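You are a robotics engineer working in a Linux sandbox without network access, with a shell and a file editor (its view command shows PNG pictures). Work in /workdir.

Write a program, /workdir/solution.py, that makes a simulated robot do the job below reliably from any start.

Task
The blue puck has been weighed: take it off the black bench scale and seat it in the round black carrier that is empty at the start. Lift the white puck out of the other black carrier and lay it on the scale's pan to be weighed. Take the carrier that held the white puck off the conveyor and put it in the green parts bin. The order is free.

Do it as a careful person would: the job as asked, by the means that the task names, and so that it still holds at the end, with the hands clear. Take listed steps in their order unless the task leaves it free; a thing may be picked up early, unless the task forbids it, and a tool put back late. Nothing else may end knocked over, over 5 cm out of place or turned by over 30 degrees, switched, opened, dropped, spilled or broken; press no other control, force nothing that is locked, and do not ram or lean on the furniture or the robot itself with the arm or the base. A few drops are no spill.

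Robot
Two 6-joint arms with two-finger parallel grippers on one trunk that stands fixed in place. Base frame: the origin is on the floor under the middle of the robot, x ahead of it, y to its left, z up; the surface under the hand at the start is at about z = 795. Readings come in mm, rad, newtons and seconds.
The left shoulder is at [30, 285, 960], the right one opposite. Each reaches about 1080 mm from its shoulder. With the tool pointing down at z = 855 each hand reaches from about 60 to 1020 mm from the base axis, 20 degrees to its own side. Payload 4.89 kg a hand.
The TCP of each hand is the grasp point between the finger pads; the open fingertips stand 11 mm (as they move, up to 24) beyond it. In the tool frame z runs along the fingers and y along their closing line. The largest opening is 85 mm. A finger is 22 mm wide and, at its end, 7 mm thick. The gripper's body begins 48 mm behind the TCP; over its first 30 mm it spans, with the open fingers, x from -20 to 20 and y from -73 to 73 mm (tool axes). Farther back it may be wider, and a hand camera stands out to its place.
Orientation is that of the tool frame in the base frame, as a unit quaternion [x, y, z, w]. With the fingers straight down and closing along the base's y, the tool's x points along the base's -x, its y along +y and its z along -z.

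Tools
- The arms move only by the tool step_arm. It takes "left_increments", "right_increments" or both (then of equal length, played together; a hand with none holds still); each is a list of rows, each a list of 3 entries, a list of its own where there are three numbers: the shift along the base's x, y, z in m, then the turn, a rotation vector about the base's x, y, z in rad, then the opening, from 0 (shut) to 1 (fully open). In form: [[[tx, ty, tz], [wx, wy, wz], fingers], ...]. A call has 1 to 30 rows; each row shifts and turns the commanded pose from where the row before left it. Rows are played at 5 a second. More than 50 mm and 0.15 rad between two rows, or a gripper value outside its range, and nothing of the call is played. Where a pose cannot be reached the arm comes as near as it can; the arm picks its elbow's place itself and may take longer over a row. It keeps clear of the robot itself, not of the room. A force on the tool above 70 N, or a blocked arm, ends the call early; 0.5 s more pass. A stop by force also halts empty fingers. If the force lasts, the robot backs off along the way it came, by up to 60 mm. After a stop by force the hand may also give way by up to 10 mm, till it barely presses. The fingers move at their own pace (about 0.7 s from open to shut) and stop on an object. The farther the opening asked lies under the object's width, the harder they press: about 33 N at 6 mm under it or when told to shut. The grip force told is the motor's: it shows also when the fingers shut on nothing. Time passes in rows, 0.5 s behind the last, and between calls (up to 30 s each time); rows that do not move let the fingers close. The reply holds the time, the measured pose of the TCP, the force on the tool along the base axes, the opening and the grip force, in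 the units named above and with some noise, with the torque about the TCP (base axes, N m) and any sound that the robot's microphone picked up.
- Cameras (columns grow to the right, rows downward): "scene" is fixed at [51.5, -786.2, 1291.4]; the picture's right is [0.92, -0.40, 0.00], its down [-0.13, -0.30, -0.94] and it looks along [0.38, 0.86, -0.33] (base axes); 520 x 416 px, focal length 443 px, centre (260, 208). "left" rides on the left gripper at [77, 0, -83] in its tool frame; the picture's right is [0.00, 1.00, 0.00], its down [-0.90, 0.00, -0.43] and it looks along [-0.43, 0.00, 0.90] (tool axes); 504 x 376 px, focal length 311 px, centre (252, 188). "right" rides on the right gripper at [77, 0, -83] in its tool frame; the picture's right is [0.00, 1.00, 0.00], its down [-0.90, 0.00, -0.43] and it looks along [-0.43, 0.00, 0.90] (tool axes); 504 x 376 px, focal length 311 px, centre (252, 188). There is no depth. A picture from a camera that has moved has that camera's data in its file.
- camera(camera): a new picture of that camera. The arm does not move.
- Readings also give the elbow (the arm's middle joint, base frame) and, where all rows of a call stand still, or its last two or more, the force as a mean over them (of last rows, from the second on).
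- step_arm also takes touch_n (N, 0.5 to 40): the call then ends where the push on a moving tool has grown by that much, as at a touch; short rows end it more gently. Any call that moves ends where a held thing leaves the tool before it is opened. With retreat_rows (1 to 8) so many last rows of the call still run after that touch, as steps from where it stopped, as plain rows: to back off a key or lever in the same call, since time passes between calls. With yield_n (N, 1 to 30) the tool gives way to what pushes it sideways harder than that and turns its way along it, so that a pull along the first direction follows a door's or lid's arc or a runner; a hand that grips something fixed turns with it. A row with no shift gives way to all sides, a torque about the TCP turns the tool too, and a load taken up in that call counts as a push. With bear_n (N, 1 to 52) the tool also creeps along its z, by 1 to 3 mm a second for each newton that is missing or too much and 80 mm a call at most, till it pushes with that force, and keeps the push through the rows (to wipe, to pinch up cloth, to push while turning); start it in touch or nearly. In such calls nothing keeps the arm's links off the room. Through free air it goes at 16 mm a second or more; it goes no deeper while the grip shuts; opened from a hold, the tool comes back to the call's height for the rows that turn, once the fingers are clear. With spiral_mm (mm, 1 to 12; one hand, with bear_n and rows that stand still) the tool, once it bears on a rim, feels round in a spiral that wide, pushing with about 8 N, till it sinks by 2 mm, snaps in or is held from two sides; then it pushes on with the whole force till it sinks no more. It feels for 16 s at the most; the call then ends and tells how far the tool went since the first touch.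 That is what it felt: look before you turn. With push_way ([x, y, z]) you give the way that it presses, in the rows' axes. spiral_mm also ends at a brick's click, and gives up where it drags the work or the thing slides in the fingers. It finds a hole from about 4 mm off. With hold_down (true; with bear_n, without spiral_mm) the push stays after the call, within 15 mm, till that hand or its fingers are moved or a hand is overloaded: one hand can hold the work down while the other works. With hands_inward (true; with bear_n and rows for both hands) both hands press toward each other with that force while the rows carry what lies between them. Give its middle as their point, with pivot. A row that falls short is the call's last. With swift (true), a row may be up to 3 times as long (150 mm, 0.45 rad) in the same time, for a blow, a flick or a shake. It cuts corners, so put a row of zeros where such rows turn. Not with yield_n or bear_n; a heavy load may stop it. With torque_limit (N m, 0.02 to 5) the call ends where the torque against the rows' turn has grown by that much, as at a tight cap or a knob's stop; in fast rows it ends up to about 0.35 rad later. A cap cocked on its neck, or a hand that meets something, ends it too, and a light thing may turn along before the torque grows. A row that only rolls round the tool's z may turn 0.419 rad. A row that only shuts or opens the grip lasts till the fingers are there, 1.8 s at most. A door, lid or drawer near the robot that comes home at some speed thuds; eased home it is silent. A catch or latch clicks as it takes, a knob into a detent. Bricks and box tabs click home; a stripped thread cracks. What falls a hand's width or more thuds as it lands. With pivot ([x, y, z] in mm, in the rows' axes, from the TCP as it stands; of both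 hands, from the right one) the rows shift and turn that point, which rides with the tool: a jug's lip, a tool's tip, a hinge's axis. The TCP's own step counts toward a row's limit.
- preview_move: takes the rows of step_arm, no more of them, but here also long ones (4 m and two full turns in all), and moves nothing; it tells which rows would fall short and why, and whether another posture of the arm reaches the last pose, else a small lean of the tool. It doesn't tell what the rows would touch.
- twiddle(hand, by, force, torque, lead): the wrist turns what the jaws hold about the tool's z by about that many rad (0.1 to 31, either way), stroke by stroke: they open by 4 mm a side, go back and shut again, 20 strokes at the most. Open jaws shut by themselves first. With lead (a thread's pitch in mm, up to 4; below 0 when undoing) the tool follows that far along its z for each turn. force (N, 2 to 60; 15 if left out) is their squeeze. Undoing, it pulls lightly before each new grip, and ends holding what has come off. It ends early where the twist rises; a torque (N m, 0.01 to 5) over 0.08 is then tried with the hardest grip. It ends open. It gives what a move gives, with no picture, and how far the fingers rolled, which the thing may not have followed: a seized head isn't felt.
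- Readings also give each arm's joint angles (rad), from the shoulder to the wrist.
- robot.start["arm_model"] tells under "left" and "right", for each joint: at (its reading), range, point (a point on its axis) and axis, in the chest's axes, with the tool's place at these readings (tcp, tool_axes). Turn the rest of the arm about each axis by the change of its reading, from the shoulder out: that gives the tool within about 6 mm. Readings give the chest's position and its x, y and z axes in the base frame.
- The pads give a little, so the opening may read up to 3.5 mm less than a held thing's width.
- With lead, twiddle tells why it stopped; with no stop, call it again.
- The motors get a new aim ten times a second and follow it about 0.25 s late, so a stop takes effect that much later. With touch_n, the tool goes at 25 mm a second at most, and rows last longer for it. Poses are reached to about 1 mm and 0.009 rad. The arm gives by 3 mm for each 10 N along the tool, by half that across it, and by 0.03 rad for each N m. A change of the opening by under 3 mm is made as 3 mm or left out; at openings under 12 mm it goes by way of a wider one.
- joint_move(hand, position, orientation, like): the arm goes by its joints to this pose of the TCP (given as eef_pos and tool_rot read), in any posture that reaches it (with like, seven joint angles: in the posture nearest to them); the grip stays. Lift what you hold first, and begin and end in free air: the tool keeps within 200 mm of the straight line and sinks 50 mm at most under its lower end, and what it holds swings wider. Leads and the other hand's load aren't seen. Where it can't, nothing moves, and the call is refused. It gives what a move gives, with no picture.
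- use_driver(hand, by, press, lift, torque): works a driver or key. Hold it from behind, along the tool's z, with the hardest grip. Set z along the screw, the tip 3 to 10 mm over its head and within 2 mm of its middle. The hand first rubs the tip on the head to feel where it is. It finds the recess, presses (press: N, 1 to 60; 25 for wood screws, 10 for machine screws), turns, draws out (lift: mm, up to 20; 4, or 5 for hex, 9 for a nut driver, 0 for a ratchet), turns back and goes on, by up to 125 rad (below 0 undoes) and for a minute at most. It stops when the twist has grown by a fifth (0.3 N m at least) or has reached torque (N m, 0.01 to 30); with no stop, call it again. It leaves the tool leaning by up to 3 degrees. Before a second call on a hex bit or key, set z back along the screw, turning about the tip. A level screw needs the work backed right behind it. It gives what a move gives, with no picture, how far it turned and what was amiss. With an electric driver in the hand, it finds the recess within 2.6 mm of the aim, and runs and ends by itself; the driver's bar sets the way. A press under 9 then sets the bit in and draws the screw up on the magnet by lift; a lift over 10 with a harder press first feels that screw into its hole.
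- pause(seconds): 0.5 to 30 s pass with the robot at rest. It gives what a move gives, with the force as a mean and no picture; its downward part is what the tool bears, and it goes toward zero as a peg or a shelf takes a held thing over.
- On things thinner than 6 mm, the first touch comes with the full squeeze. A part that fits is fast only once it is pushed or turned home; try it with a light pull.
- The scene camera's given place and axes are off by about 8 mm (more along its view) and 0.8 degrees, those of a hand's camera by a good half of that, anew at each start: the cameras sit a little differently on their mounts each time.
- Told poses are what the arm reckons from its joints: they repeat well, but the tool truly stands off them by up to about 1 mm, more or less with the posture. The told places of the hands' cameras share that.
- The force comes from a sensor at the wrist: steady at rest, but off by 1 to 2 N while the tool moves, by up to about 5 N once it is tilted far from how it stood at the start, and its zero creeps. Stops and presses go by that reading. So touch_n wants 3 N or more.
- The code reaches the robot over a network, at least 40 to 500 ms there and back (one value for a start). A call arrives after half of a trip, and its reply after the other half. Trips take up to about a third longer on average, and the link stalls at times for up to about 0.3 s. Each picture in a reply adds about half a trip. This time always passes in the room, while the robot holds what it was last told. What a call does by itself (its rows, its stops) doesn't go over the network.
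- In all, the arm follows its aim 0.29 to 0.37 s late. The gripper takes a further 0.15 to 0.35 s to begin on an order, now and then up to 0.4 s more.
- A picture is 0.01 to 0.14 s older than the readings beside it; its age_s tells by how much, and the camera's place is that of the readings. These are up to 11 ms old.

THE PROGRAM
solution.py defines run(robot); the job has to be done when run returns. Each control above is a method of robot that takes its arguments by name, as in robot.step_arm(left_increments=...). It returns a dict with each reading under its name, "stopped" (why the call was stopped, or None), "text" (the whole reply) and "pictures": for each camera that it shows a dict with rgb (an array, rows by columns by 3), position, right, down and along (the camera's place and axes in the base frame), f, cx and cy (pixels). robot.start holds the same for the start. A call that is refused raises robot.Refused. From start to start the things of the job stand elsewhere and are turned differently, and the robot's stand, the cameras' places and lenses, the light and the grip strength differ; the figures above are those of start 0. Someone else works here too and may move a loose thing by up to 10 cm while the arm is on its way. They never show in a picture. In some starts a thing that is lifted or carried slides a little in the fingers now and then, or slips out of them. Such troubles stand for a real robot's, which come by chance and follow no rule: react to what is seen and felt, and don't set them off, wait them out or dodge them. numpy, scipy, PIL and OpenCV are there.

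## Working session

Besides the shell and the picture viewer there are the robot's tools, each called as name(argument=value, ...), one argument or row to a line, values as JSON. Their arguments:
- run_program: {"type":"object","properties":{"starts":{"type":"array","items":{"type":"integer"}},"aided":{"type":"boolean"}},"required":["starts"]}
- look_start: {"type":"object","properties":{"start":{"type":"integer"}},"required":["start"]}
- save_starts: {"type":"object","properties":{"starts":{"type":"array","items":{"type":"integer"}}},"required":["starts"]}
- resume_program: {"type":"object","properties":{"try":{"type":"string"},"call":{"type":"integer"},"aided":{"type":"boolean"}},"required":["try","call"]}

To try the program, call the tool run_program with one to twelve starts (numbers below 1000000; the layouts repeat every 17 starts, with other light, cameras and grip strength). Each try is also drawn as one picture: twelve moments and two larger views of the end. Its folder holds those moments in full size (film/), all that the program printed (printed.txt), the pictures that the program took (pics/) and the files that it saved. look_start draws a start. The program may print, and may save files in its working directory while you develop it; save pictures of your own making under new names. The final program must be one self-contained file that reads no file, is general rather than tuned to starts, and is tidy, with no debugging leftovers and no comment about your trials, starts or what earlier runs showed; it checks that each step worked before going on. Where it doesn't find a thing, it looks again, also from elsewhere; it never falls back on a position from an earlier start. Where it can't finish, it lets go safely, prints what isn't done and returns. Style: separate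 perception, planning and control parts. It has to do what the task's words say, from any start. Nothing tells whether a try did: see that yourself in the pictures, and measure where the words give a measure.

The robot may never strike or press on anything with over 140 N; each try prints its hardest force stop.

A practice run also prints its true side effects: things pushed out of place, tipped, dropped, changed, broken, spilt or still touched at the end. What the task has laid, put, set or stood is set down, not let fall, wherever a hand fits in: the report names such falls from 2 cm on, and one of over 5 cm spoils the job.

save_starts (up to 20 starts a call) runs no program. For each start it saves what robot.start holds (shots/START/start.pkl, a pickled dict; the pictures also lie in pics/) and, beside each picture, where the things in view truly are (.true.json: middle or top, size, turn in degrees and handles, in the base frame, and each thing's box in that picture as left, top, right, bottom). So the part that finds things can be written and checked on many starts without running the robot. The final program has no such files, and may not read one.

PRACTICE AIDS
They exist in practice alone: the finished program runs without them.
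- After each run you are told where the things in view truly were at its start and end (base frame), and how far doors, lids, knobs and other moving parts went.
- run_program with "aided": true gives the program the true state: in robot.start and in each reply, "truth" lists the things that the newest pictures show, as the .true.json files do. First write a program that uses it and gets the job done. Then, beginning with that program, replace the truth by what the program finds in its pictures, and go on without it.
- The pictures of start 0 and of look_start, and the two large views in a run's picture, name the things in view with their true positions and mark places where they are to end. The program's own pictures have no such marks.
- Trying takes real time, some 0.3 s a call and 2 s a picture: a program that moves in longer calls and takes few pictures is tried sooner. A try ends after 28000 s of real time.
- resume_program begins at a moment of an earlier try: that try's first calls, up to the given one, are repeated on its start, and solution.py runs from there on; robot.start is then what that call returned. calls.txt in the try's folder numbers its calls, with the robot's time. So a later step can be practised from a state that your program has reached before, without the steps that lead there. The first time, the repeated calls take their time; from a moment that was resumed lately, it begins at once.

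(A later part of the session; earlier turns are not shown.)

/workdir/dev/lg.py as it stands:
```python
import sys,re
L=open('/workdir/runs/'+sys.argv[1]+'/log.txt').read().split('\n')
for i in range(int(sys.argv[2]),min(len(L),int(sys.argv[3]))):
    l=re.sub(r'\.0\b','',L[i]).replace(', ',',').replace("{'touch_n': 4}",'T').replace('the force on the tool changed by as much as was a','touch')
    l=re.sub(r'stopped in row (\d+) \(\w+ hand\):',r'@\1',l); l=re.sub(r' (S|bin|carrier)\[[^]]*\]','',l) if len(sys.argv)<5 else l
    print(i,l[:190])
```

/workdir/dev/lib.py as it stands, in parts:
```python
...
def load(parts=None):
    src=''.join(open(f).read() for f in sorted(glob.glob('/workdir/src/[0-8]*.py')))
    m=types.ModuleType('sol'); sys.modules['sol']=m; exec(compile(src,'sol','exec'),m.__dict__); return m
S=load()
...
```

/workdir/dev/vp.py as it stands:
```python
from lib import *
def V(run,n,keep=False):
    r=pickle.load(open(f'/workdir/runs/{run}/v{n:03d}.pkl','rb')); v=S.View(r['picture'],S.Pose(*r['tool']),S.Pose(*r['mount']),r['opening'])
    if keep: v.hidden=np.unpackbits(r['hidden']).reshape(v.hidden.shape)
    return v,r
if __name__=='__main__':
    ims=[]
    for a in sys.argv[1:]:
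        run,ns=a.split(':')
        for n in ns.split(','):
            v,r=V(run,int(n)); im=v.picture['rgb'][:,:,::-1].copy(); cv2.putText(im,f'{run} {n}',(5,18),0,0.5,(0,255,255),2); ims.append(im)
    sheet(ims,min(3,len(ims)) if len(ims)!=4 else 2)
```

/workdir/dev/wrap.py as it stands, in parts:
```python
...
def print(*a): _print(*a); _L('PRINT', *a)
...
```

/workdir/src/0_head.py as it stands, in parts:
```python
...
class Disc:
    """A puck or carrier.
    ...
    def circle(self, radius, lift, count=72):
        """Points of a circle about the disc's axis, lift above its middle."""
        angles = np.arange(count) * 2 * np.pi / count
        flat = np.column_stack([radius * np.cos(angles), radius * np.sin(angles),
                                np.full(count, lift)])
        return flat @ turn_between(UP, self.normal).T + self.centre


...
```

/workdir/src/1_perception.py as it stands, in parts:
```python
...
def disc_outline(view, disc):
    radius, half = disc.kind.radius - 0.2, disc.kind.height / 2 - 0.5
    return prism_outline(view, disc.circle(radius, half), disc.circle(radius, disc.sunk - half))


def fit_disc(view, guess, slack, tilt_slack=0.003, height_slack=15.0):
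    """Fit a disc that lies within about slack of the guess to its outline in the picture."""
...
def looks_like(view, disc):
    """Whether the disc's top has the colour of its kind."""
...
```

```bash
cd /workdir; python3 dev/lg.py 018_start10 0 130
```

```text
0 2 t1.3 right 2  [425.1,-218.1,1175.4] yaw 0 tip 0 F [0.5,0,0.8] o 85.3 
1 3 PIC 0 right [424.5,-218.1,1176.1]  | puck[538,-135,822] puck[846,114,963] K[846,114,952] K[458,-299,801]
2    spot blue puck [537.6,-136.8,822.2] tilt 0 sup 1.00 0.2s
3    spot carrier on the table [457.4,-301.7,800.1] tilt 0 sup 1.00 0.4s
4    spot scale [519.5,-137.5,795] yaw -0.4 0.5s
5 5 t6.6 right 14  [525.7,-447.5,1212.7] yaw 90 tip 29 F [0.4,-0.4,0] o 85.3 
6 7 t8.2 left 4  [387.8,271.1,1176.3] yaw 0 tip 0 F [-0.1,0.2,0.1] o 85.3 
7 8 PIC 1 left [387.4,271,1176.5]  | puck[538,-135,822] puck[846,114,963] K[846,114,952] K[458,-299,801]
8    spot bin [355.8,312.6,795] yaw 136.8 0.2s
9 10 t10.1 left 2  [316,314.2,1190] yaw 0 tip 0 F [-0.4,0.2,-0.2] o 85.3 
10 11 PIC 2 left [315,313.9,1190.3]  | puck[538,-135,822] puck[846,114,963] K[846,114,952] K[458,-299,801]
11    spot bin [355.8,312.6,795] yaw 136.8 0.0s
12 12 preview left left hand would fall short: row 4,5 (row 4: joint 3 at its end (1 is at the shoulder); short by 37 mm and 0 rad; no clear posture reaches the las
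13 14 t14.6 left 11  [743,163.6,1221.2] yaw 0 tip 12 F [-0.3,0.3,-0.2] o 85.3 
14 15 PIC 3 left [743.3,163.4,1220.9]  | puck[538,-135,822] puck[846,114,963] K[846,114,952] K[458,-299,801]
15    spot white puck [846.5,114.2,962] tilt 0 sup 1.00 1.3s
16 16 preview left left hand would fall short: row 1,2 (row 1: joint 3 at its end (1 is at the shoulder); short by 41 mm and 0.07 rad; no clear posture reaches the la
17 18 t17.8 left 3  [800.3,115.6,1165.9] yaw 0 tip 12 F [-0.1,-0.4,-0.5] o 85.3 
18 19 PIC 4 left [800.4,115.8,1166]  | puck[538,-135,822] puck[846,114,963] K[846,114,952] K[458,-299,801]
19    spot white puck [846.3,114.1,962.5] tilt 0 sup 1.00 0.0s
20 21 t22.7 left 14  [522,175.8,1210.7] yaw -90 tip 29 F [0.5,0.8,-0.2] o 85.3 
21 23 t26.4 right 14  [546.4,-142.2,992.7] yaw 0 tip 0 F [0.4,-0.5,0.8] o 85.3 
22 24 PIC 5 right [546.5,-141.9,992.6]  | puck[538,-135,822] puck[846,114,963] K[846,114,952] K[458,-299,801]
23    spot blue puck [537.6,-135.6,821.9] tilt 0 sup 1.00 0.0s
24 26 t28.7 right 5  [465.7,-307.1,967] yaw 0 tip 0 F [0.1,-0.1,0.6] o 85.3 
25 27 PIC 6 right [465.3,-307.1,967.4]  | puck[538,-135,822] puck[846,114,963] K[846,114,952] K[458,-299,801]
26    spot carrier on the table [457.5,-299.7,801.5] tilt 0 sup 1.00 0.0s
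27 29 t30.9 right 5  [547.3,-140.5,992.2] yaw 0 tip 0 F [-0.1,-0.4,0.2] o 85.3 
28 30 PIC 7 right [547.2,-140.4,992.6]  | puck[538,-135,822] puck[846,114,963] K[846,114,952] K[458,-299,801]
29    spot blue puck [537.6,-135.5,822.3] tilt 0 sup 1.00 0.0s
30 32 t32.7 right 3  [537.6,-135.5,867.7] yaw 0 tip 0 F [0,-0.1,0.6] o 85.3 
31 33 PIC 8 right [537.6,-135.6,867.9]  | puck[538,-135,822] puck[846,114,963] K[846,114,952] K[458,-299,801]
32    spot blue puck [538.1,-135.1,822.1] tilt 0 sup 0.99 0.0s
33 34 t33.8 right 1  [538.5,-135.3,867.6] yaw 0 tip 0 F [0,-0.5,0.4] o 85.3 
34 35 t36.9 right 12 T [538.5,-135.1,833.7] yaw 0 tip 0 F [-0.5,-0.4,0.9] o 85.3 
35 36 t38.8 right 1  [538.5,-135.2,833.9] yaw 0 tip 0 F [0.2,-0.3,0.8] o 75.9 
36 37 t39.9 right 2  [538.5,-135.4,853.6] yaw 0 tip 0 F [0.5,-0.6,-1.6] o 75.9 
37 39 t43.2 right 9  [457.2,-299.4,858.5] yaw 0 tip 0 F [0,-0.1,-0.8] o 75.9 
38 40 PIC 9 right [457.1,-299,858.4] held [0.5,-0.1,13.4] tilt 0 sup 0.98 | puck[457,-299,846] puck[846,114,963] K[846,114,952] K[458,-299,801]
39    spot carrier on the table None 0.1s
40 PRINT Setback: the carrier on the table is not where it was.
41 42 t46.8 right 7  [340.7,-280.5,837.4] yaw 0 tip 0 F [0.4,0.1,-0.5] o 75.9 
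42 43 t48.7 right 6 T [340.7,-279.9,817.5] yaw 0 tip 0 F [0.3,-0.3,0.9] o 75.9 @6 touch
43 44 t50 right 1  [340.6,-279.9,817.5] yaw 0 tip 1 F [-0.1,0.2,0.5] o 85.3 
44 45 t51.3 right 3  [340.9,-280.1,851.3] yaw 0 tip 0 F [-0.2,-0.7,0.4] o 85.3 
45 47 t53 right 4  [466.1,-304.8,969] yaw 0 tip 0 F [0,-0.3,0.4] o 85.3 
46 48 PIC 10 right [465.9,-304.2,969.2]  | puck[340,-280,804] puck[846,114,963] K[846,114,952] K[458,-299,801]
47    spot carrier on the table [457.6,-299.5,801.5] tilt 0 sup 1.00 0.0s
48 50 t54.7 right 3  [349.3,-285.5,973.7] yaw 0 tip 0 F [-0.3,-0.9,0.5] o 84.8 
49 51 PIC 11 right [349.2,-285.4,974.5]  | puck[340,-280,804] puck[846,114,963] K[846,114,952] K[458,-299,801]
50    spot blue puck [340,-280.6,802.6] tilt 0 sup 1.00 0.0s
51 53 t56.5 right 3  [340.2,-280.3,848.3] yaw 0 tip 0 F [0.1,-0.5,0.9] o 84.8 
52 54 PIC 12 right [340,-280.8,848]  | puck[340,-280,804] puck[846,114,963] K[846,114,952] K[458,-299,801]
53    spot blue puck [340,-280.3,803.4] tilt 0 sup 0.99 0.0s
54 55 t57.6 right 1  [341.1,-280.5,848.8] yaw 0 tip 0 F [-0.1,-0.7,0.6] o 85.3 
55 56 t60.7 right 12 T [339.5,-280.8,814.7] yaw 0 tip 0 F [0.1,0,0.7] o 84.8 
56 57 t62.6 right 1  [339.3,-280.3,815] yaw 0 tip 0 F [-0.5,-1,3.8] o 75.7 
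57 58 t63.7 right 2  [338.5,-280.2,834.9] yaw 0 tip 0 F [0.1,-0.6,-1.1] o 75.7 
58 60 t67.7 right 10  [457.8,-299.7,857.6] yaw 0 tip 0 F [-0.2,-0.6,-0.9] o 75.7 
59 61 PIC 13 right [457.4,-299.5,857.9] held [-0.6,-0.1,11.3] tilt 0 sup 0.94 | puck[458,-300,847] puck[846,114,963] K[846,114,952] K[458,-299,801]
60    spot carrier on the table [458.1,-299.1,801.9] tilt 11 sup 0.97 0.1s
61 63 t70.4 right 2  [459.4,-298.5,857.9] yaw 0 tip 0 F [-0.3,-0.2,-0.6] o 75.7 
62 64 PIC 14 right [459.2,-298.8,858.1] held [-0.6,-0.2,11.3] tilt 0 sup 0.96 | puck[460,-299,847] puck[846,114,963] K[846,114,952] K[458,-299,801]
63    spot carrier on the table [458.4,-299.4,801.9] tilt 11 sup 0.97 0.2s
64 65 t72.7 right 6 T [457.8,-299.9,833] yaw 0 tip 0 F [0.1,-0.5,-0.4] o 75.7 
65 66 t73.6 right 1  [458.1,-298.6,832.4] yaw 0 tip 0 F [-0.2,-0.4,-0.9] o 75.7 
66 67 t75.3 right 5 T [457.5,-298.9,823.3] yaw 0 tip 1 F [0.5,-0.5,1.3] o 75.7 @5 touch
67 68 t76.6 right 1  [457.5,-298.9,823.3] yaw 0 tip 1 F [0.5,-0.3,0.8] o 85.3 
68 69 t77.9 right 3  [457.3,-298.8,857.2] yaw 0 tip 1 F [-0.4,-0.5,-0.1] o 84.8 
69 71 t79.5 right 3  [468.4,-304.9,968.9] yaw 0 tip 0 F [-0.1,-0.3,0.1] o 84.8 
70 72 PIC 15 right [467.9,-304.6,969.3]  | puck[458,-299,812] puck[846,114,963] K[846,114,952] K[458,-299,801]
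71    spot carrier on the table [457.5,-299.8,801.5] tilt 0 sup 1.00 0.0s
72 74 t80.8 right 1  [468,-304.4,981.9] yaw 0 tip 0 F [0.1,-0.4,0.5] o 85.3 
73 75 PIC 16 right [467.4,-304.2,982]  | puck[458,-299,812] puck[846,114,963] K[846,114,952] K[458,-299,801]
74    spot blue puck [457.3,-299.6,812.6] tilt 0 sup 0.89 0.0s
75 77 t84.7 right 14  [525.3,-447.4,1213.3] yaw 90 tip 29 F [0.3,-0.8,0] o 85.3 
76 78 preview left left hand would fall short: row 3,4 (row 3: joint 3 at its end (1 is at the shoulder); short by 34 mm and 0.175 rad; no clear posture reaches the l
77 80 t88.4 left 14  [800.4,115,1167] yaw 0 tip 12 F [-0.2,-0.1,0.6] o 85.3 
78 81 PIC 17 left [800.9,114.8,1166.5]  | puck[458,-299,812] puck[846,114,963] K[846,114,952] K[458,-299,801]
79    spot white puck [846.2,114.1,962.6] tilt 0 sup 1.00 0.0s
80 83 t90.4 left 4  [845.6,114,1008.6] yaw 0 tip 0 F [-0.3,-0.2,0.4] o 85.3 
81 84 PIC 18 left [845.7,114.1,1007.8]  | puck[458,-299,812] puck[846,114,963] K[846,114,952] K[458,-299,801]
82    spot white puck [845.9,113.7,961.9] tilt 0 sup 1.00 0.0s
83 85 t91.6 left 1  [845.7,114.2,1008.3] yaw 0 tip 0 F [-0.6,0.3,-0.2] o 85.3 
84 86 t94.7 left 12 T [845.9,114,973.6] yaw 0 tip 0 F [-0.3,-0.3,-0.1] o 85.3 
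85 87 t96.8 left 1  [845.8,114,973.9] yaw 0 tip 0 F [-0.2,-0.3,2.3] o 75.9 
86 88 t97.9 left 2  [845.9,114,993] yaw 0 tip 0 F [-0.3,-0.1,-1.3] o 75.9 
87 90 t101.7 left 9  [796.4,214.2,986.4] yaw 0 tip 0 F [0,0.2,-1.6] o 75.9 
88 91 t103.6 left 6 T [796.7,215.3,966.2] yaw 0 tip 0 F [-0.1,0.1,1] o 75.9 @6 touchs
89 92 t104.9 left 1  [796.7,215.3,966.2] yaw 0 tip 0 F [-0.1,0.2,0.4] o 85.3 
90 93 t106.2 left 3  [796.1,215.2,999.6] yaw 0 tip 0 F [-0.5,0.5,-0.4] o 85.3 
91 94 preview left left hand would fall short: row 3,4 (row 3: joint 3 at its end (1 is at the shoulder); short by 104 mm and 0 rad; no clear posture reaches the la
92 96 t108.8 left 8  [685.8,166.1,1309.6] yaw 0 tip 12 F [0.1,0.6,0.1] o 85.3 
93 97 PIC 19 left [685.5,166,1310.1]  | puck[458,-299,812] puck[797,215,955] K[846,114,952] K[458,-299,801]
94    spot white puck [797.3,216.4,953.2] tilt 0 sup 0.89 0.1s
95 98 preview left left hand would fall short: row 1,2 (row 1: joint 3 at its end (1 is at the shoulder); short by 29 mm and 0.052 rad; no clear posture reaches the l
96 100 t110.6 left 3  [728.7,166.5,1220.2] yaw 0 tip 12 F [0.1,0.2,0.6] o 85.3 
97 101 PIC 20 left [729.4,166.8,1219.3]  | puck[458,-299,812] puck[797,215,955] K[846,114,952] K[458,-299,801]
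98    spot white puck [797.3,216.2,953] tilt 0 sup 0.96 0.0s
99 103 t112.4 left 3  [792,217.7,1161.9] yaw 0 tip 0 F [0,-0.4,0.6] o 85.3 
100 104 PIC 21 left [791.8,217.8,1162.3]  | puck[458,-299,812] puck[797,215,955] K[846,114,952] K[458,-299,801]
101    spot white puck [796.6,215.8,953.7] tilt 0 sup 1.00 0.0s
102 106 t114.4 left 4  [796.6,215.5,999.4] yaw 0 tip 0 F [0.1,0.6,0.6] o 85.3 
103 107 PIC 22 left [796.9,215.7,998.9]  | puck[458,-299,812] puck[797,215,955] K[846,114,952] K[458,-299,801]
104    spot white puck [797.1,215.4,953.9] tilt 0 sup 1.00 0.0s
105 108 t115.5 left 1  [796.9,215.6,999.5] yaw 0 tip 0 F [-0.2,0.5,0.2] o 85.3 
106 109 t118.7 left 12 T [797.6,214.9,964.4] yaw 0 tip 0 F [-0.2,0.1,0.1] o 85.3 
107 110 t120.6 left 1  [797.6,214.9,964.8] yaw 0 tip 0 F [0.4,0.2,0.6] o 75.9 
108 111 t121.7 left 2  [797.2,214.9,985.5] yaw 0 tip 0 F [-0.2,0,-1.4] o 75.9 
109 113 t127.4 left 17  [784.8,-84.9,983.4] yaw 0 tip 0 F [0,0.6,-0.8] o 75.9 
110 114 t129.3 left 6 T [788.4,-86.7,964.9] yaw 0 tip 0 F [0.6,0.4,0.5] o 75.9 @6 touchs
111 115 t130.6 left 1  [788.4,-86.7,964.9] yaw 0 tip 0 F [-0.1,0.2,0.3] o 85.3 
112 116 t131.7 left 3  [786.9,-85.8,976] yaw 0 tip 0 F [0.1,0.2,0] o 85.3 
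113 PRINT Setback: the left hand did not arrive: out of reach.
114 117 preview left left hand would fall short: row 1,2,3,4 (row 1: joint 3 at its end (1 is at the shoulder); short by 10 mm and 0 rad; no clear posture reaches t
115 118 preview left left hand would fall short: row 1 (row 1: joint 3 at its end (1 is at the shoulder); short by 10 mm and 0 rad; another posture of the arm reaches 
116 119 preview left left hand would fall short: row 1 (row 1: joint 3 at its end (1 is at the shoulder); short by 10 mm and 0 rad; another posture of the arm reaches 
117 120 preview left left hand would fall short: row 1,2,3,4 (row 1: joint 3 at its end (1 is at the shoulder); short by 10 mm and 0 rad; no clear posture reaches t
118 121 preview left left hand would fall short: row 1,2,3,4 (row 1: joint 3 at its end (1 is at the shoulder); short by 10 mm and 0 rad; no clear posture reaches t
119 122 preview left left hand would fall short: row 1,2,3,4 (row 1: joint 3 at its end (1 is at the shoulder); short by 10 mm and 0 rad; no clear posture reaches t
120 123 preview left left hand would fall short: row 1,3,4 (row 1: joint 3 at its end (1 is at the shoulder); short by 11 mm and 0 rad; no clear posture reaches the 
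121 124 preview left left hand would fall short: row 1,2,3,4 (row 1: joint 3 at its end (1 is at the shoulder); short by 11 mm and 0 rad; no clear posture reaches t
122 125 preview left left hand would fall short: row 1,2,3,4 (row 1: joint 3 at its end (1 is at the shoulder); short by 10 mm and 0 rad; no clear posture reaches t
123 126 preview left left hand would fall short: row 1 (row 1: joint 3 at its end (1 is at the shoulder); short by 10 mm and 0 rad; another posture of the arm reaches 
124 127 preview left left hand would fall short: row 1 (row 1: joint 3 at its end (1 is at the shoulder); short by 11 mm and 0 rad; another posture of the arm reaches 
125 128 preview left left hand would fall short: row 1,2,3,4 (row 1: joint 3 at its end (1 is at the shoulder); short by 11 mm and 0 rad; no clear posture reaches t
126 129 preview left left hand would fall short: row 1,2,3,4,5 (row 1: joint 3 at its end (1 is at the shoulder); short by 10 mm and 0 rad; no clear posture reache
127 130 preview left left hand would fall short: row 1,2,3,4,5 (row 1: joint 3 at its end (1 is at the shoulder); short by 11 mm and 0 rad; no clear posture reache
128 131 preview left left hand would fall short: row 1,2,3,4,5 (row 1: joint 3 at its end (1 is at the shoulder); short by 11 mm and 0 rad; no clear posture reache
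129 132 preview left left hand would fall short: row 1,2,3,4,5 (row 1: joint 3 at its end (1 is at the shoulder); short by 11 mm and 0 rad; no clear posture reache
```

```bash
cd /workdir/dev; grep -n "PIC" ../runs/018_start10/log.txt | sed -n 24,27p | cut -c1-200; python3 vp.py 018_start10:9,13,14,23,24,25
```

```text
146:149 PIC 23 right [729.5, -150.7, 1143.7]  | puck[458, -299, 812] carrier[458, -299, 803] puck[788, -86, 954] K[846, 114, 952] S[520, -135, 804] K[458, -299, 801]
222:224 PIC 24 right [729.6, -150.3, 1144.1]  | puck[458, -299, 812] carrier[458, -299, 803] puck[788, -86, 954] K[846, 114, 952] S[520, -135, 804] K[458, -299, 801]
298:299 PIC 25 right [730.7, -149.9, 1143.9]  | puck[458, -299, 812] carrier[458, -299, 803] puck[788, -86, 954] K[846, 114, 952] S[520, -135, 804] K[458, -299, 801]
374:374 PIC 26 right [729.5, -151.4, 1144.9]  | puck[458, -299, 812] carrier[458, -299, 803] puck[788, -86, 954] K[846, 114, 952] S[520, -135, 804] K[458, -299, 801]
```

View /workdir/dev/z.png

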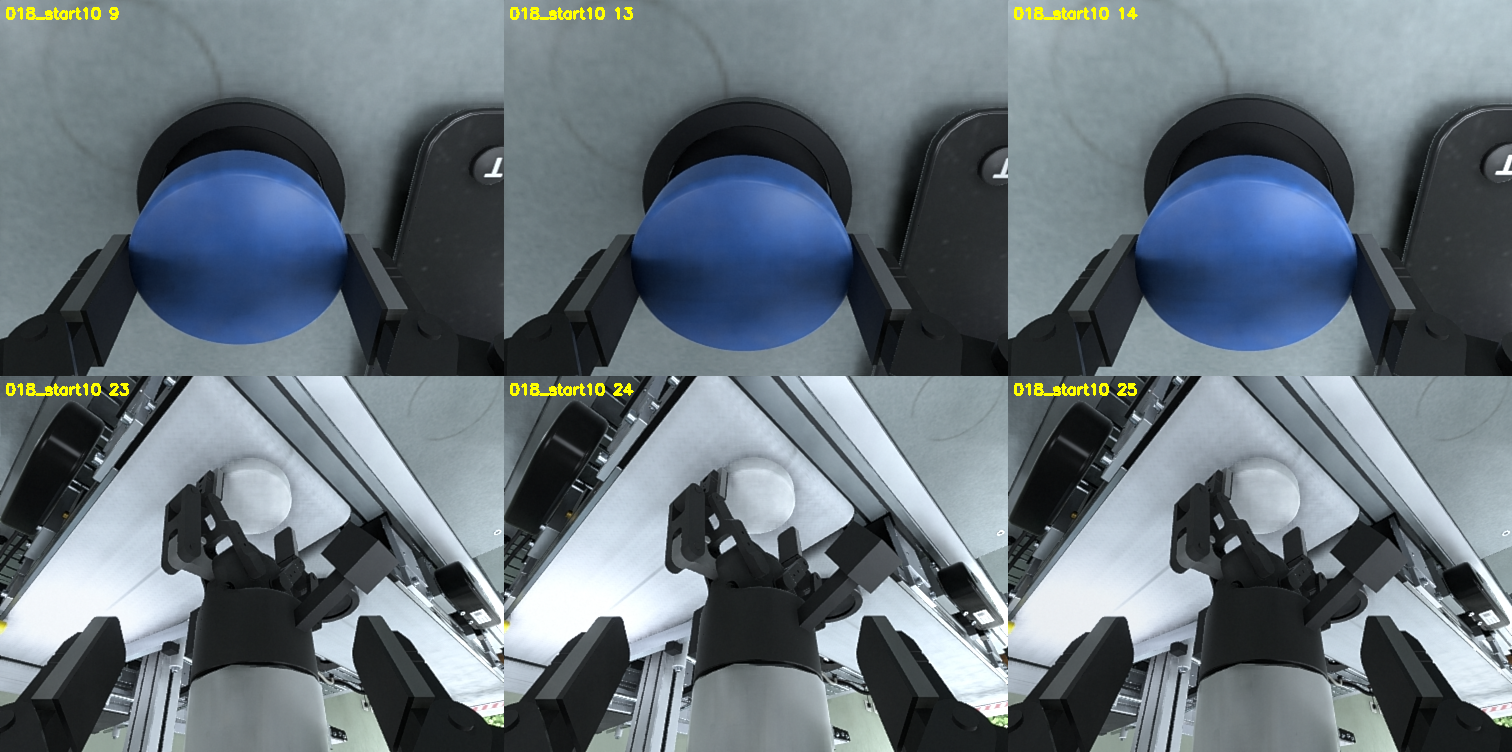

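```bash
cd /workdir/dev; cat lib.py; cat > t3.py <<'E'
from vp import *
for n in (9,13,14):
    v,r=V('018_start10',n,keep=True)
    g=S.Disc(S.CARRIER,np.array([457.5,-299.7,801.5]),S.UP)
    d=S.fit_disc(v,g,slack=9,height_slack=0.1)
    print(d.centre,d.support,S.disc_outline(v,d)[2].sum()/72,S.looks_like(v,d))
    px,nr,sh=S.disc_outline(v,d)
    im=cv2.resize(v.picture['rgb'][:,:,::-1],None,fx=3,fy=3,interpolation=cv2.INTER_CUBIC)
    for p in px[sh]: cv2.circle(im,tuple(((p+.5)*3).astype(int)),2,(0,255,255),-1)
    if n==9: cv2.imwrite('z.png',im[200:800,300:1200])
E
python3 t3.py; python3 - <<'E'
import pickle,numpy as np
s=pickle.load(open('/workdir/shots/0/start.pkl','rb'))
import pprint; pprint.pprint(s['arm_model']['left'],width=200,compact=True)
E
```

```text
import sys,glob,pickle,json,numpy as np,cv2,types
def load(parts=None):
    src=''.join(open(f).read() for f in sorted(glob.glob('/workdir/src/[0-8]*.py')))
    m=types.ModuleType('sol'); sys.modules['sol']=m; exec(compile(src,'sol','exec'),m.__dict__); return m
S=load()
from scipy.spatial.transform import Rotation as Rot
def rec(f):
    r=pickle.load(open(f,'rb')); h=f[:-4].split('_')[-1]; return r,h,r['pictures'][h]
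def toolpose(r,h): return S.Pose(np.array(r[h+'_eef_pos']),Rot.from_quat(r[h+'_tool_rot']).as_matrix())
def told_mount(run,h):
    ms=[]
    for f in sorted(glob.glob(f'{run}/p*_{h}.pkl')):
        r,h,p=rec(f); ms.append(toolpose(r,h).inverse()@S.camera_pose(p))
    return S.Pose(np.median([m.origin for m in ms],0),Rot.from_matrix([m.axes for m in ms]).mean().as_matrix())
def view(f,told,mount):
    r,h,p=rec(f); return S.View(p,S.camera_pose(p)@told.inverse(),mount,r[h+'_opening']),r
def truth_discs(r):
    out=[];n=0
    for t in r.get('truth',[]):
        if t['name']=='puck': out.append(('puck',np.array(t['centre'],float),t['tilt'],t))
        if t['name'] in('puck carrier','carrier') and 'centre' in t: out.append(('carrier',np.array(t['centre'],float),t['tilt'],t))
    return out
def draw(v,discs,tag=''):
    im=v.picture['rgb'][:,:,::-1].copy(); im[v.hidden>0]=im[v.hidden>0]//2+np.array([40,0,40],np.uint8)
    for d in discs:
        px,n,sh=S.disc_outline(v,d)
        for q in px[sh]: cv2.circle(im,tuple(np.round(q).astype(int).tolist()),1,{'blue puck':(0,255,255),'white puck':(0,0,255),'carrier':(0,255,0)}[d.kind.name],-1)
    cv2.putText(im,tag,(5,18),0,0.5,(0,255,255),2); return im
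def sheet(ims,cols=3,name='/workdir/dev/z.png',k=1):
    ims=list(ims)
    while len(ims)%cols: ims.append(ims[0]*0)
    im=np.vstack([np.hstack(ims[i:i+cols]) for i in range(0,len(ims),cols)])
    cv2.imwrite(name,cv2.resize(im,None,fx=k,fy=k,interpolation=cv2.INTER_AREA if k<1 else cv2.INTER_CUBIC))
[ 459.19411399 -299.35946981  801.5072389 ] 0.4864864864864865 0.5 True
[ 459.25020518 -299.2256841   801.50485488] 0.5135135135135135 0.5138888888888888 True
[ 459.31870236 -299.70970766  801.5044776 ] 0.5263157894736842 0.5277777777777778 True
{'at': [0.21799, -0.16266, 0.0, 1.46625, 1.30219, 1.5701, 0.21817],
 'axis': [[0.0, 0.0, -1.0], [0.2163, 0.9763, 0.0], [0.0, 0.0, 0.0], [0.2163, 0.9763, 0.0], [-0.2163, -0.9763, 0.0], [0.9763, -0.2163, -0.0015], [0.0016, 0.0004, 1.0]],
 'point': [[60.0, 420.0, 0.0], [30.2, 285.3, 0.0], [30.2, 285.3, 0.0], [-8.7, 428.0, 419.4], [360.4, 346.3, 522.9], [333.0, 222.3, 522.9], [430.4, 200.6, 422.7]],
 'range': [[-2.96706, 2.96706], [-1.65806, 1.95477], [0.0, 0.0], [0.03491, 2.86234], [-1.15192, 4.76475], [-2.96706, 2.96706], [-3.05433, 3.05433]],
 'slides': [False, False, False, False, False, False, False],
 'tcp': [430.2, 200.6, 280.7],
 'tool_axes': [[-1.0, -0.0002, 0.0016], [-0.0002, 1.0, -0.0004], [-0.0016, -0.0004, -1.0]]}
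```

View /workdir/dev/z.png

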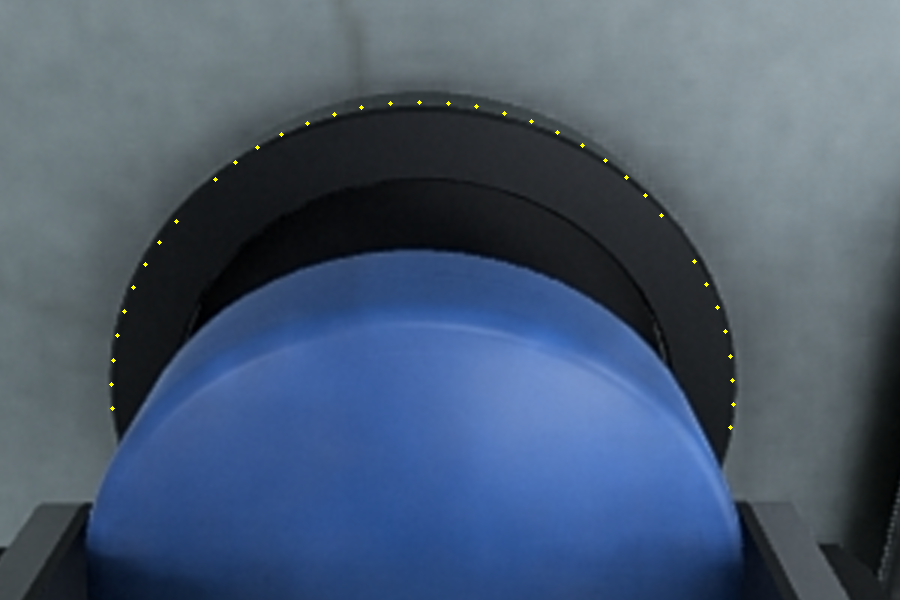

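```bash
cd /workdir/dev; for i in $(seq 30 400); do rm -f ../runs/018_start10/v$(printf %03d $i).pkl; done; grep -c TRUTH ../runs/018_start4/log.txt ../runs/018_start7/log.txt; grep TRUTH ../runs/018_start[47]/log.txt; python3 reg.py '018_start4' '018_start7' | cut -c1-170
```

```text
../runs/018_start4/log.txt:5
../runs/018_start7/log.txt:16
../runs/018_start4/log.txt:   TRUTH USED white puck [786.   16.  954.5]
../runs/018_start4/log.txt:   TRUTH USED white puck [667.  175.  804.5]
../runs/018_start4/log.txt:   TRUTH USED white puck [668.   95.  804.5]
../runs/018_start4/log.txt:   TRUTH USED white puck [475.  -35.  822.5]
../runs/018_start4/log.txt:   TRUTH USED conveyor's carrier [650.  206.  801.5]
../runs/018_start7/log.txt:   TRUTH USED white puck [787.   13.  954.5]
../runs/018_start7/log.txt:   TRUTH USED white puck [787.   13.  954.5]
../runs/018_start7/log.txt:   TRUTH USED white puck [669.  174.  804.5]
../runs/018_start7/log.txt:   TRUTH USED white puck [669.   93.  804.5]
../runs/018_start7/log.txt:   TRUTH USED conveyor's carrier [760.  205.  801.5]
../runs/018_start7/log.txt:   TRUTH USED conveyor's carrier [760.  205.  801.5]
../runs/018_start7/log.txt:   TRUTH USED conveyor's carrier [760.  205.  801.5]
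../runs/018_start7/log.txt:   TRUTH USED conveyor's carrier [760.  205.  801.5]
../runs/018_start7/log.txt:   TRUTH USED conveyor's carrier [760.  205.  801.5]
../runs/018_start7/log.txt:   TRUTH USED conveyor's carrier [760.  205.  801.5]
../runs/018_start7/log.txt:   TRUTH USED conveyor's carrier [760.  205.  801.5]
../runs/018_start7/log.txt:   TRUTH USED conveyor's carrier [760.  205.  801.5]
../runs/018_start7/log.txt:   TRUTH USED conveyor's carrier [760.  205.  801.5]
../runs/018_start7/log.txt:   TRUTH USED conveyor's carrier [760.  205.  801.5]
../runs/018_start7/log.txt:   TRUTH USED conveyor's carrier [760.  205.  801.5]
../runs/018_start7/log.txt:   TRUTH USED conveyor's carrier [760.  205.  801.5]
0 018_start4:9 ['FALSE carrier [ 428. -229.  801.] 0.89 tilt 0.00']
1 018_start4:14 ['FALSE carrier [911. 201. 840.] 0.89 tilt 0.12']
2 018_start7:9 ['FALSE carrier [ 484. -203.  801.] 1.00 tilt 0.20']
3 018_start7:20 ['miss puck [787.  13. 954.] t0 vis 1.00 d463']
4 018_start7:21 ['miss puck [787.  13. 954.] t0 vis 1.00 d365']
5 018_start7:42 ['miss puck carrier [760. 205. 802.] t0 vis 1.00 d296']
6 018_start7:43 ['miss puck carrier [760. 205. 802.] t0 vis 1.00 d296']
7 018_start7:44 ['miss puck carrier [760. 205. 802.] t0 vis 1.00 d296']
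8 018_start7:45 ['miss puck carrier [760. 205. 802.] t0 vis 1.00 d296']
9 018_start7:46 ['miss puck carrier [760. 205. 802.] t0 vis 1.00 d296']
10 018_start7:47 ['miss puck carrier [760. 205. 802.] t0 vis 1.00 d296']
11 018_start7:48 ['miss puck carrier [760. 205. 802.] t0 vis 1.00 d296']
12 018_start7:49 ['miss puck carrier [760. 205. 802.] t0 vis 1.00 d296']
13 018_start7:50 ['miss puck carrier [760. 205. 802.] t0 vis 1.00 d296']
14 018_start7:51 ['miss puck carrier [760. 205. 802.] t0 vis 1.00 d296']
108 134
0 190 30 [-3.00e-01  4.00e-02 -9.00e-01 -5.99e+01  9.30e-01] [7.300e-01 3.100e-01 5.900e-01 8.491e+01 5.000e-02] [  1.5   0.6   2.4 180.    1. ]
190 320 45 [ -0.67   0.24  -1.23 -39.98   0.98] [1.070e+00 5.900e-01 7.600e-01 7.484e+01 3.000e-02] [  2.1   1.4   3.6 180.    1. ]
320 520 54 [-0.13  0.4  -2.57 -2.46  0.96] [ 1.77  1.06  2.14 24.64  0.06] [  4.3   2.6   9.5 180.    1. ]
520 900 5 [ -0.25  -0.59  -2.93 -35.98   0.98] [2.560e+00 2.110e+00 2.470e+00 7.201e+01 4.000e-02] [  4.8   3.4   7.2 180.    1. ]
```

```bash
cd /workdir/dev; grep -n -B3 "TRUTH" ../runs/018_start4/log.txt | grep -v preview | cut -c1-130 | grep -A2 PIC; grep -n -B3 "TRUTH" ../runs/018_start7/log.txt | grep -v preview | cut -c1-130 | grep -A2 PIC | head -20
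```

```text
91-95 PIC 18 left [595.7, -30.9, 1272.0]  | puck[428, -229, 812] carrier[428, -229, 803] puck[786, 16, 954] K[846, 214, 952] K[428
92-   spot white puck [788.8, 18.0, 945.5] tilt 0 sup 0.76 0.0s
93:   TRUTH USED white puck [786.   16.  954.5]
--
114-118 PIC 22 left [635.0, 129.6, 1179.8]  | puck[428, -229, 812] carrier[428, -229, 803] puck[667, 175, 804] K[846, 214, 952] S[
115-   spot white puck [664.3, 176.4, 800.1] tilt 0 sup 0.81 0.0s
116:   TRUTH USED white puck [667.  175.  804.5]
--
135-139 PIC 26 left [634.0, 48.7, 1179.4]  | puck[428, -229, 812] carrier[428, -229, 803] puck[668, 95, 804] K[846, 214, 952] S[52
136-   spot white puck [667.8, 97.5, 796.1] tilt 15 sup 0.99 0.0s
137:   TRUTH USED white puck [668.   95.  804.5]
--
156-160 PIC 30 left [442.1, -78.9, 1197.0]  | puck[428, -229, 812] carrier[428, -229, 803] puck[475, -35, 822] K[846, 214, 952] S[
157-   spot white puck [474.8, -32.8, 817.8] tilt 16 sup 1.00 0.0s
158:   TRUTH USED white puck [475.  -35.  822.5]
--
185-189 PIC 35 left [748.6, 158.8, 1232.1]  | puck[428, -229, 812] carrier[428, -229, 803] puck[475, -35, 822] K[650, 206, 801]180
186-   spot conveyor's carrier [645.7, 206.2, 804.8] tilt 0 sup 0.91 0.0s
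187:   TRUTH USED conveyor's carrier [650.  206.  801.5]
97-101 PIC 20 left [607.0, -36.9, 1266.2]  | puck[484, -203, 812] carrier[484, -203, 803] puck[787, 13, 954] K[846, 214, 952] K[48
98-   spot white puck [809.4, 16.5, 935.0] tilt 11 sup 0.96 0.1s
99:   TRUTH USED white puck [787.   13.  954.5]
--
102-105 PIC 21 left [729.9, -37.3, 1212.4]  | puck[484, -203, 812] carrier[484, -203, 803] puck[787, 13, 954] K[846, 214, 952] K[4
103-   spot white puck [798.0, 16.3, 939.0] tilt 10 sup 0.89 0.1s
104:   TRUTH USED white puck [787.   13.  954.5]
--
151-154 PIC 28 left [642.8, 122.4, 1171.4]  | puck[484, -203, 812] carrier[484, -203, 803] puck[669, 174, 804] K[846, 214, 952] S[
152-   spot white puck [672.0, 175.2, 796.2] tilt 14 sup 0.97 0.1s
153:   TRUTH USED white puck [669.  174.  804.5]
--
172-175 PIC 32 left [642.1, 42.9, 1170.3]  | puck[484, -203, 812] carrier[484, -203, 803] puck[669, 93, 804] K[846, 214, 952] S[52
173-   spot white puck [670.4, 92.9, 799.4] tilt 0 sup 0.88 0.1s
174:   TRUTH USED white puck [669.   93.  804.5]
--
218-222 PIC 40 left [654.7, 152.6, 1302.4]  | puck[484, -203, 812] carrier[484, -203, 803] puck[477, -37, 822] K[760, 205, 801] K[
219-   spot conveyor's carrier None 1.2s
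220:   TRUTH USED conveyor's carrier [760.  205.  801.5]
--
```

```bash
cd /workdir/dev; python3 vp.py 018_start4:18,22,26,30,35,37 018_start7:20,22,42
```

```text
(no output)
```

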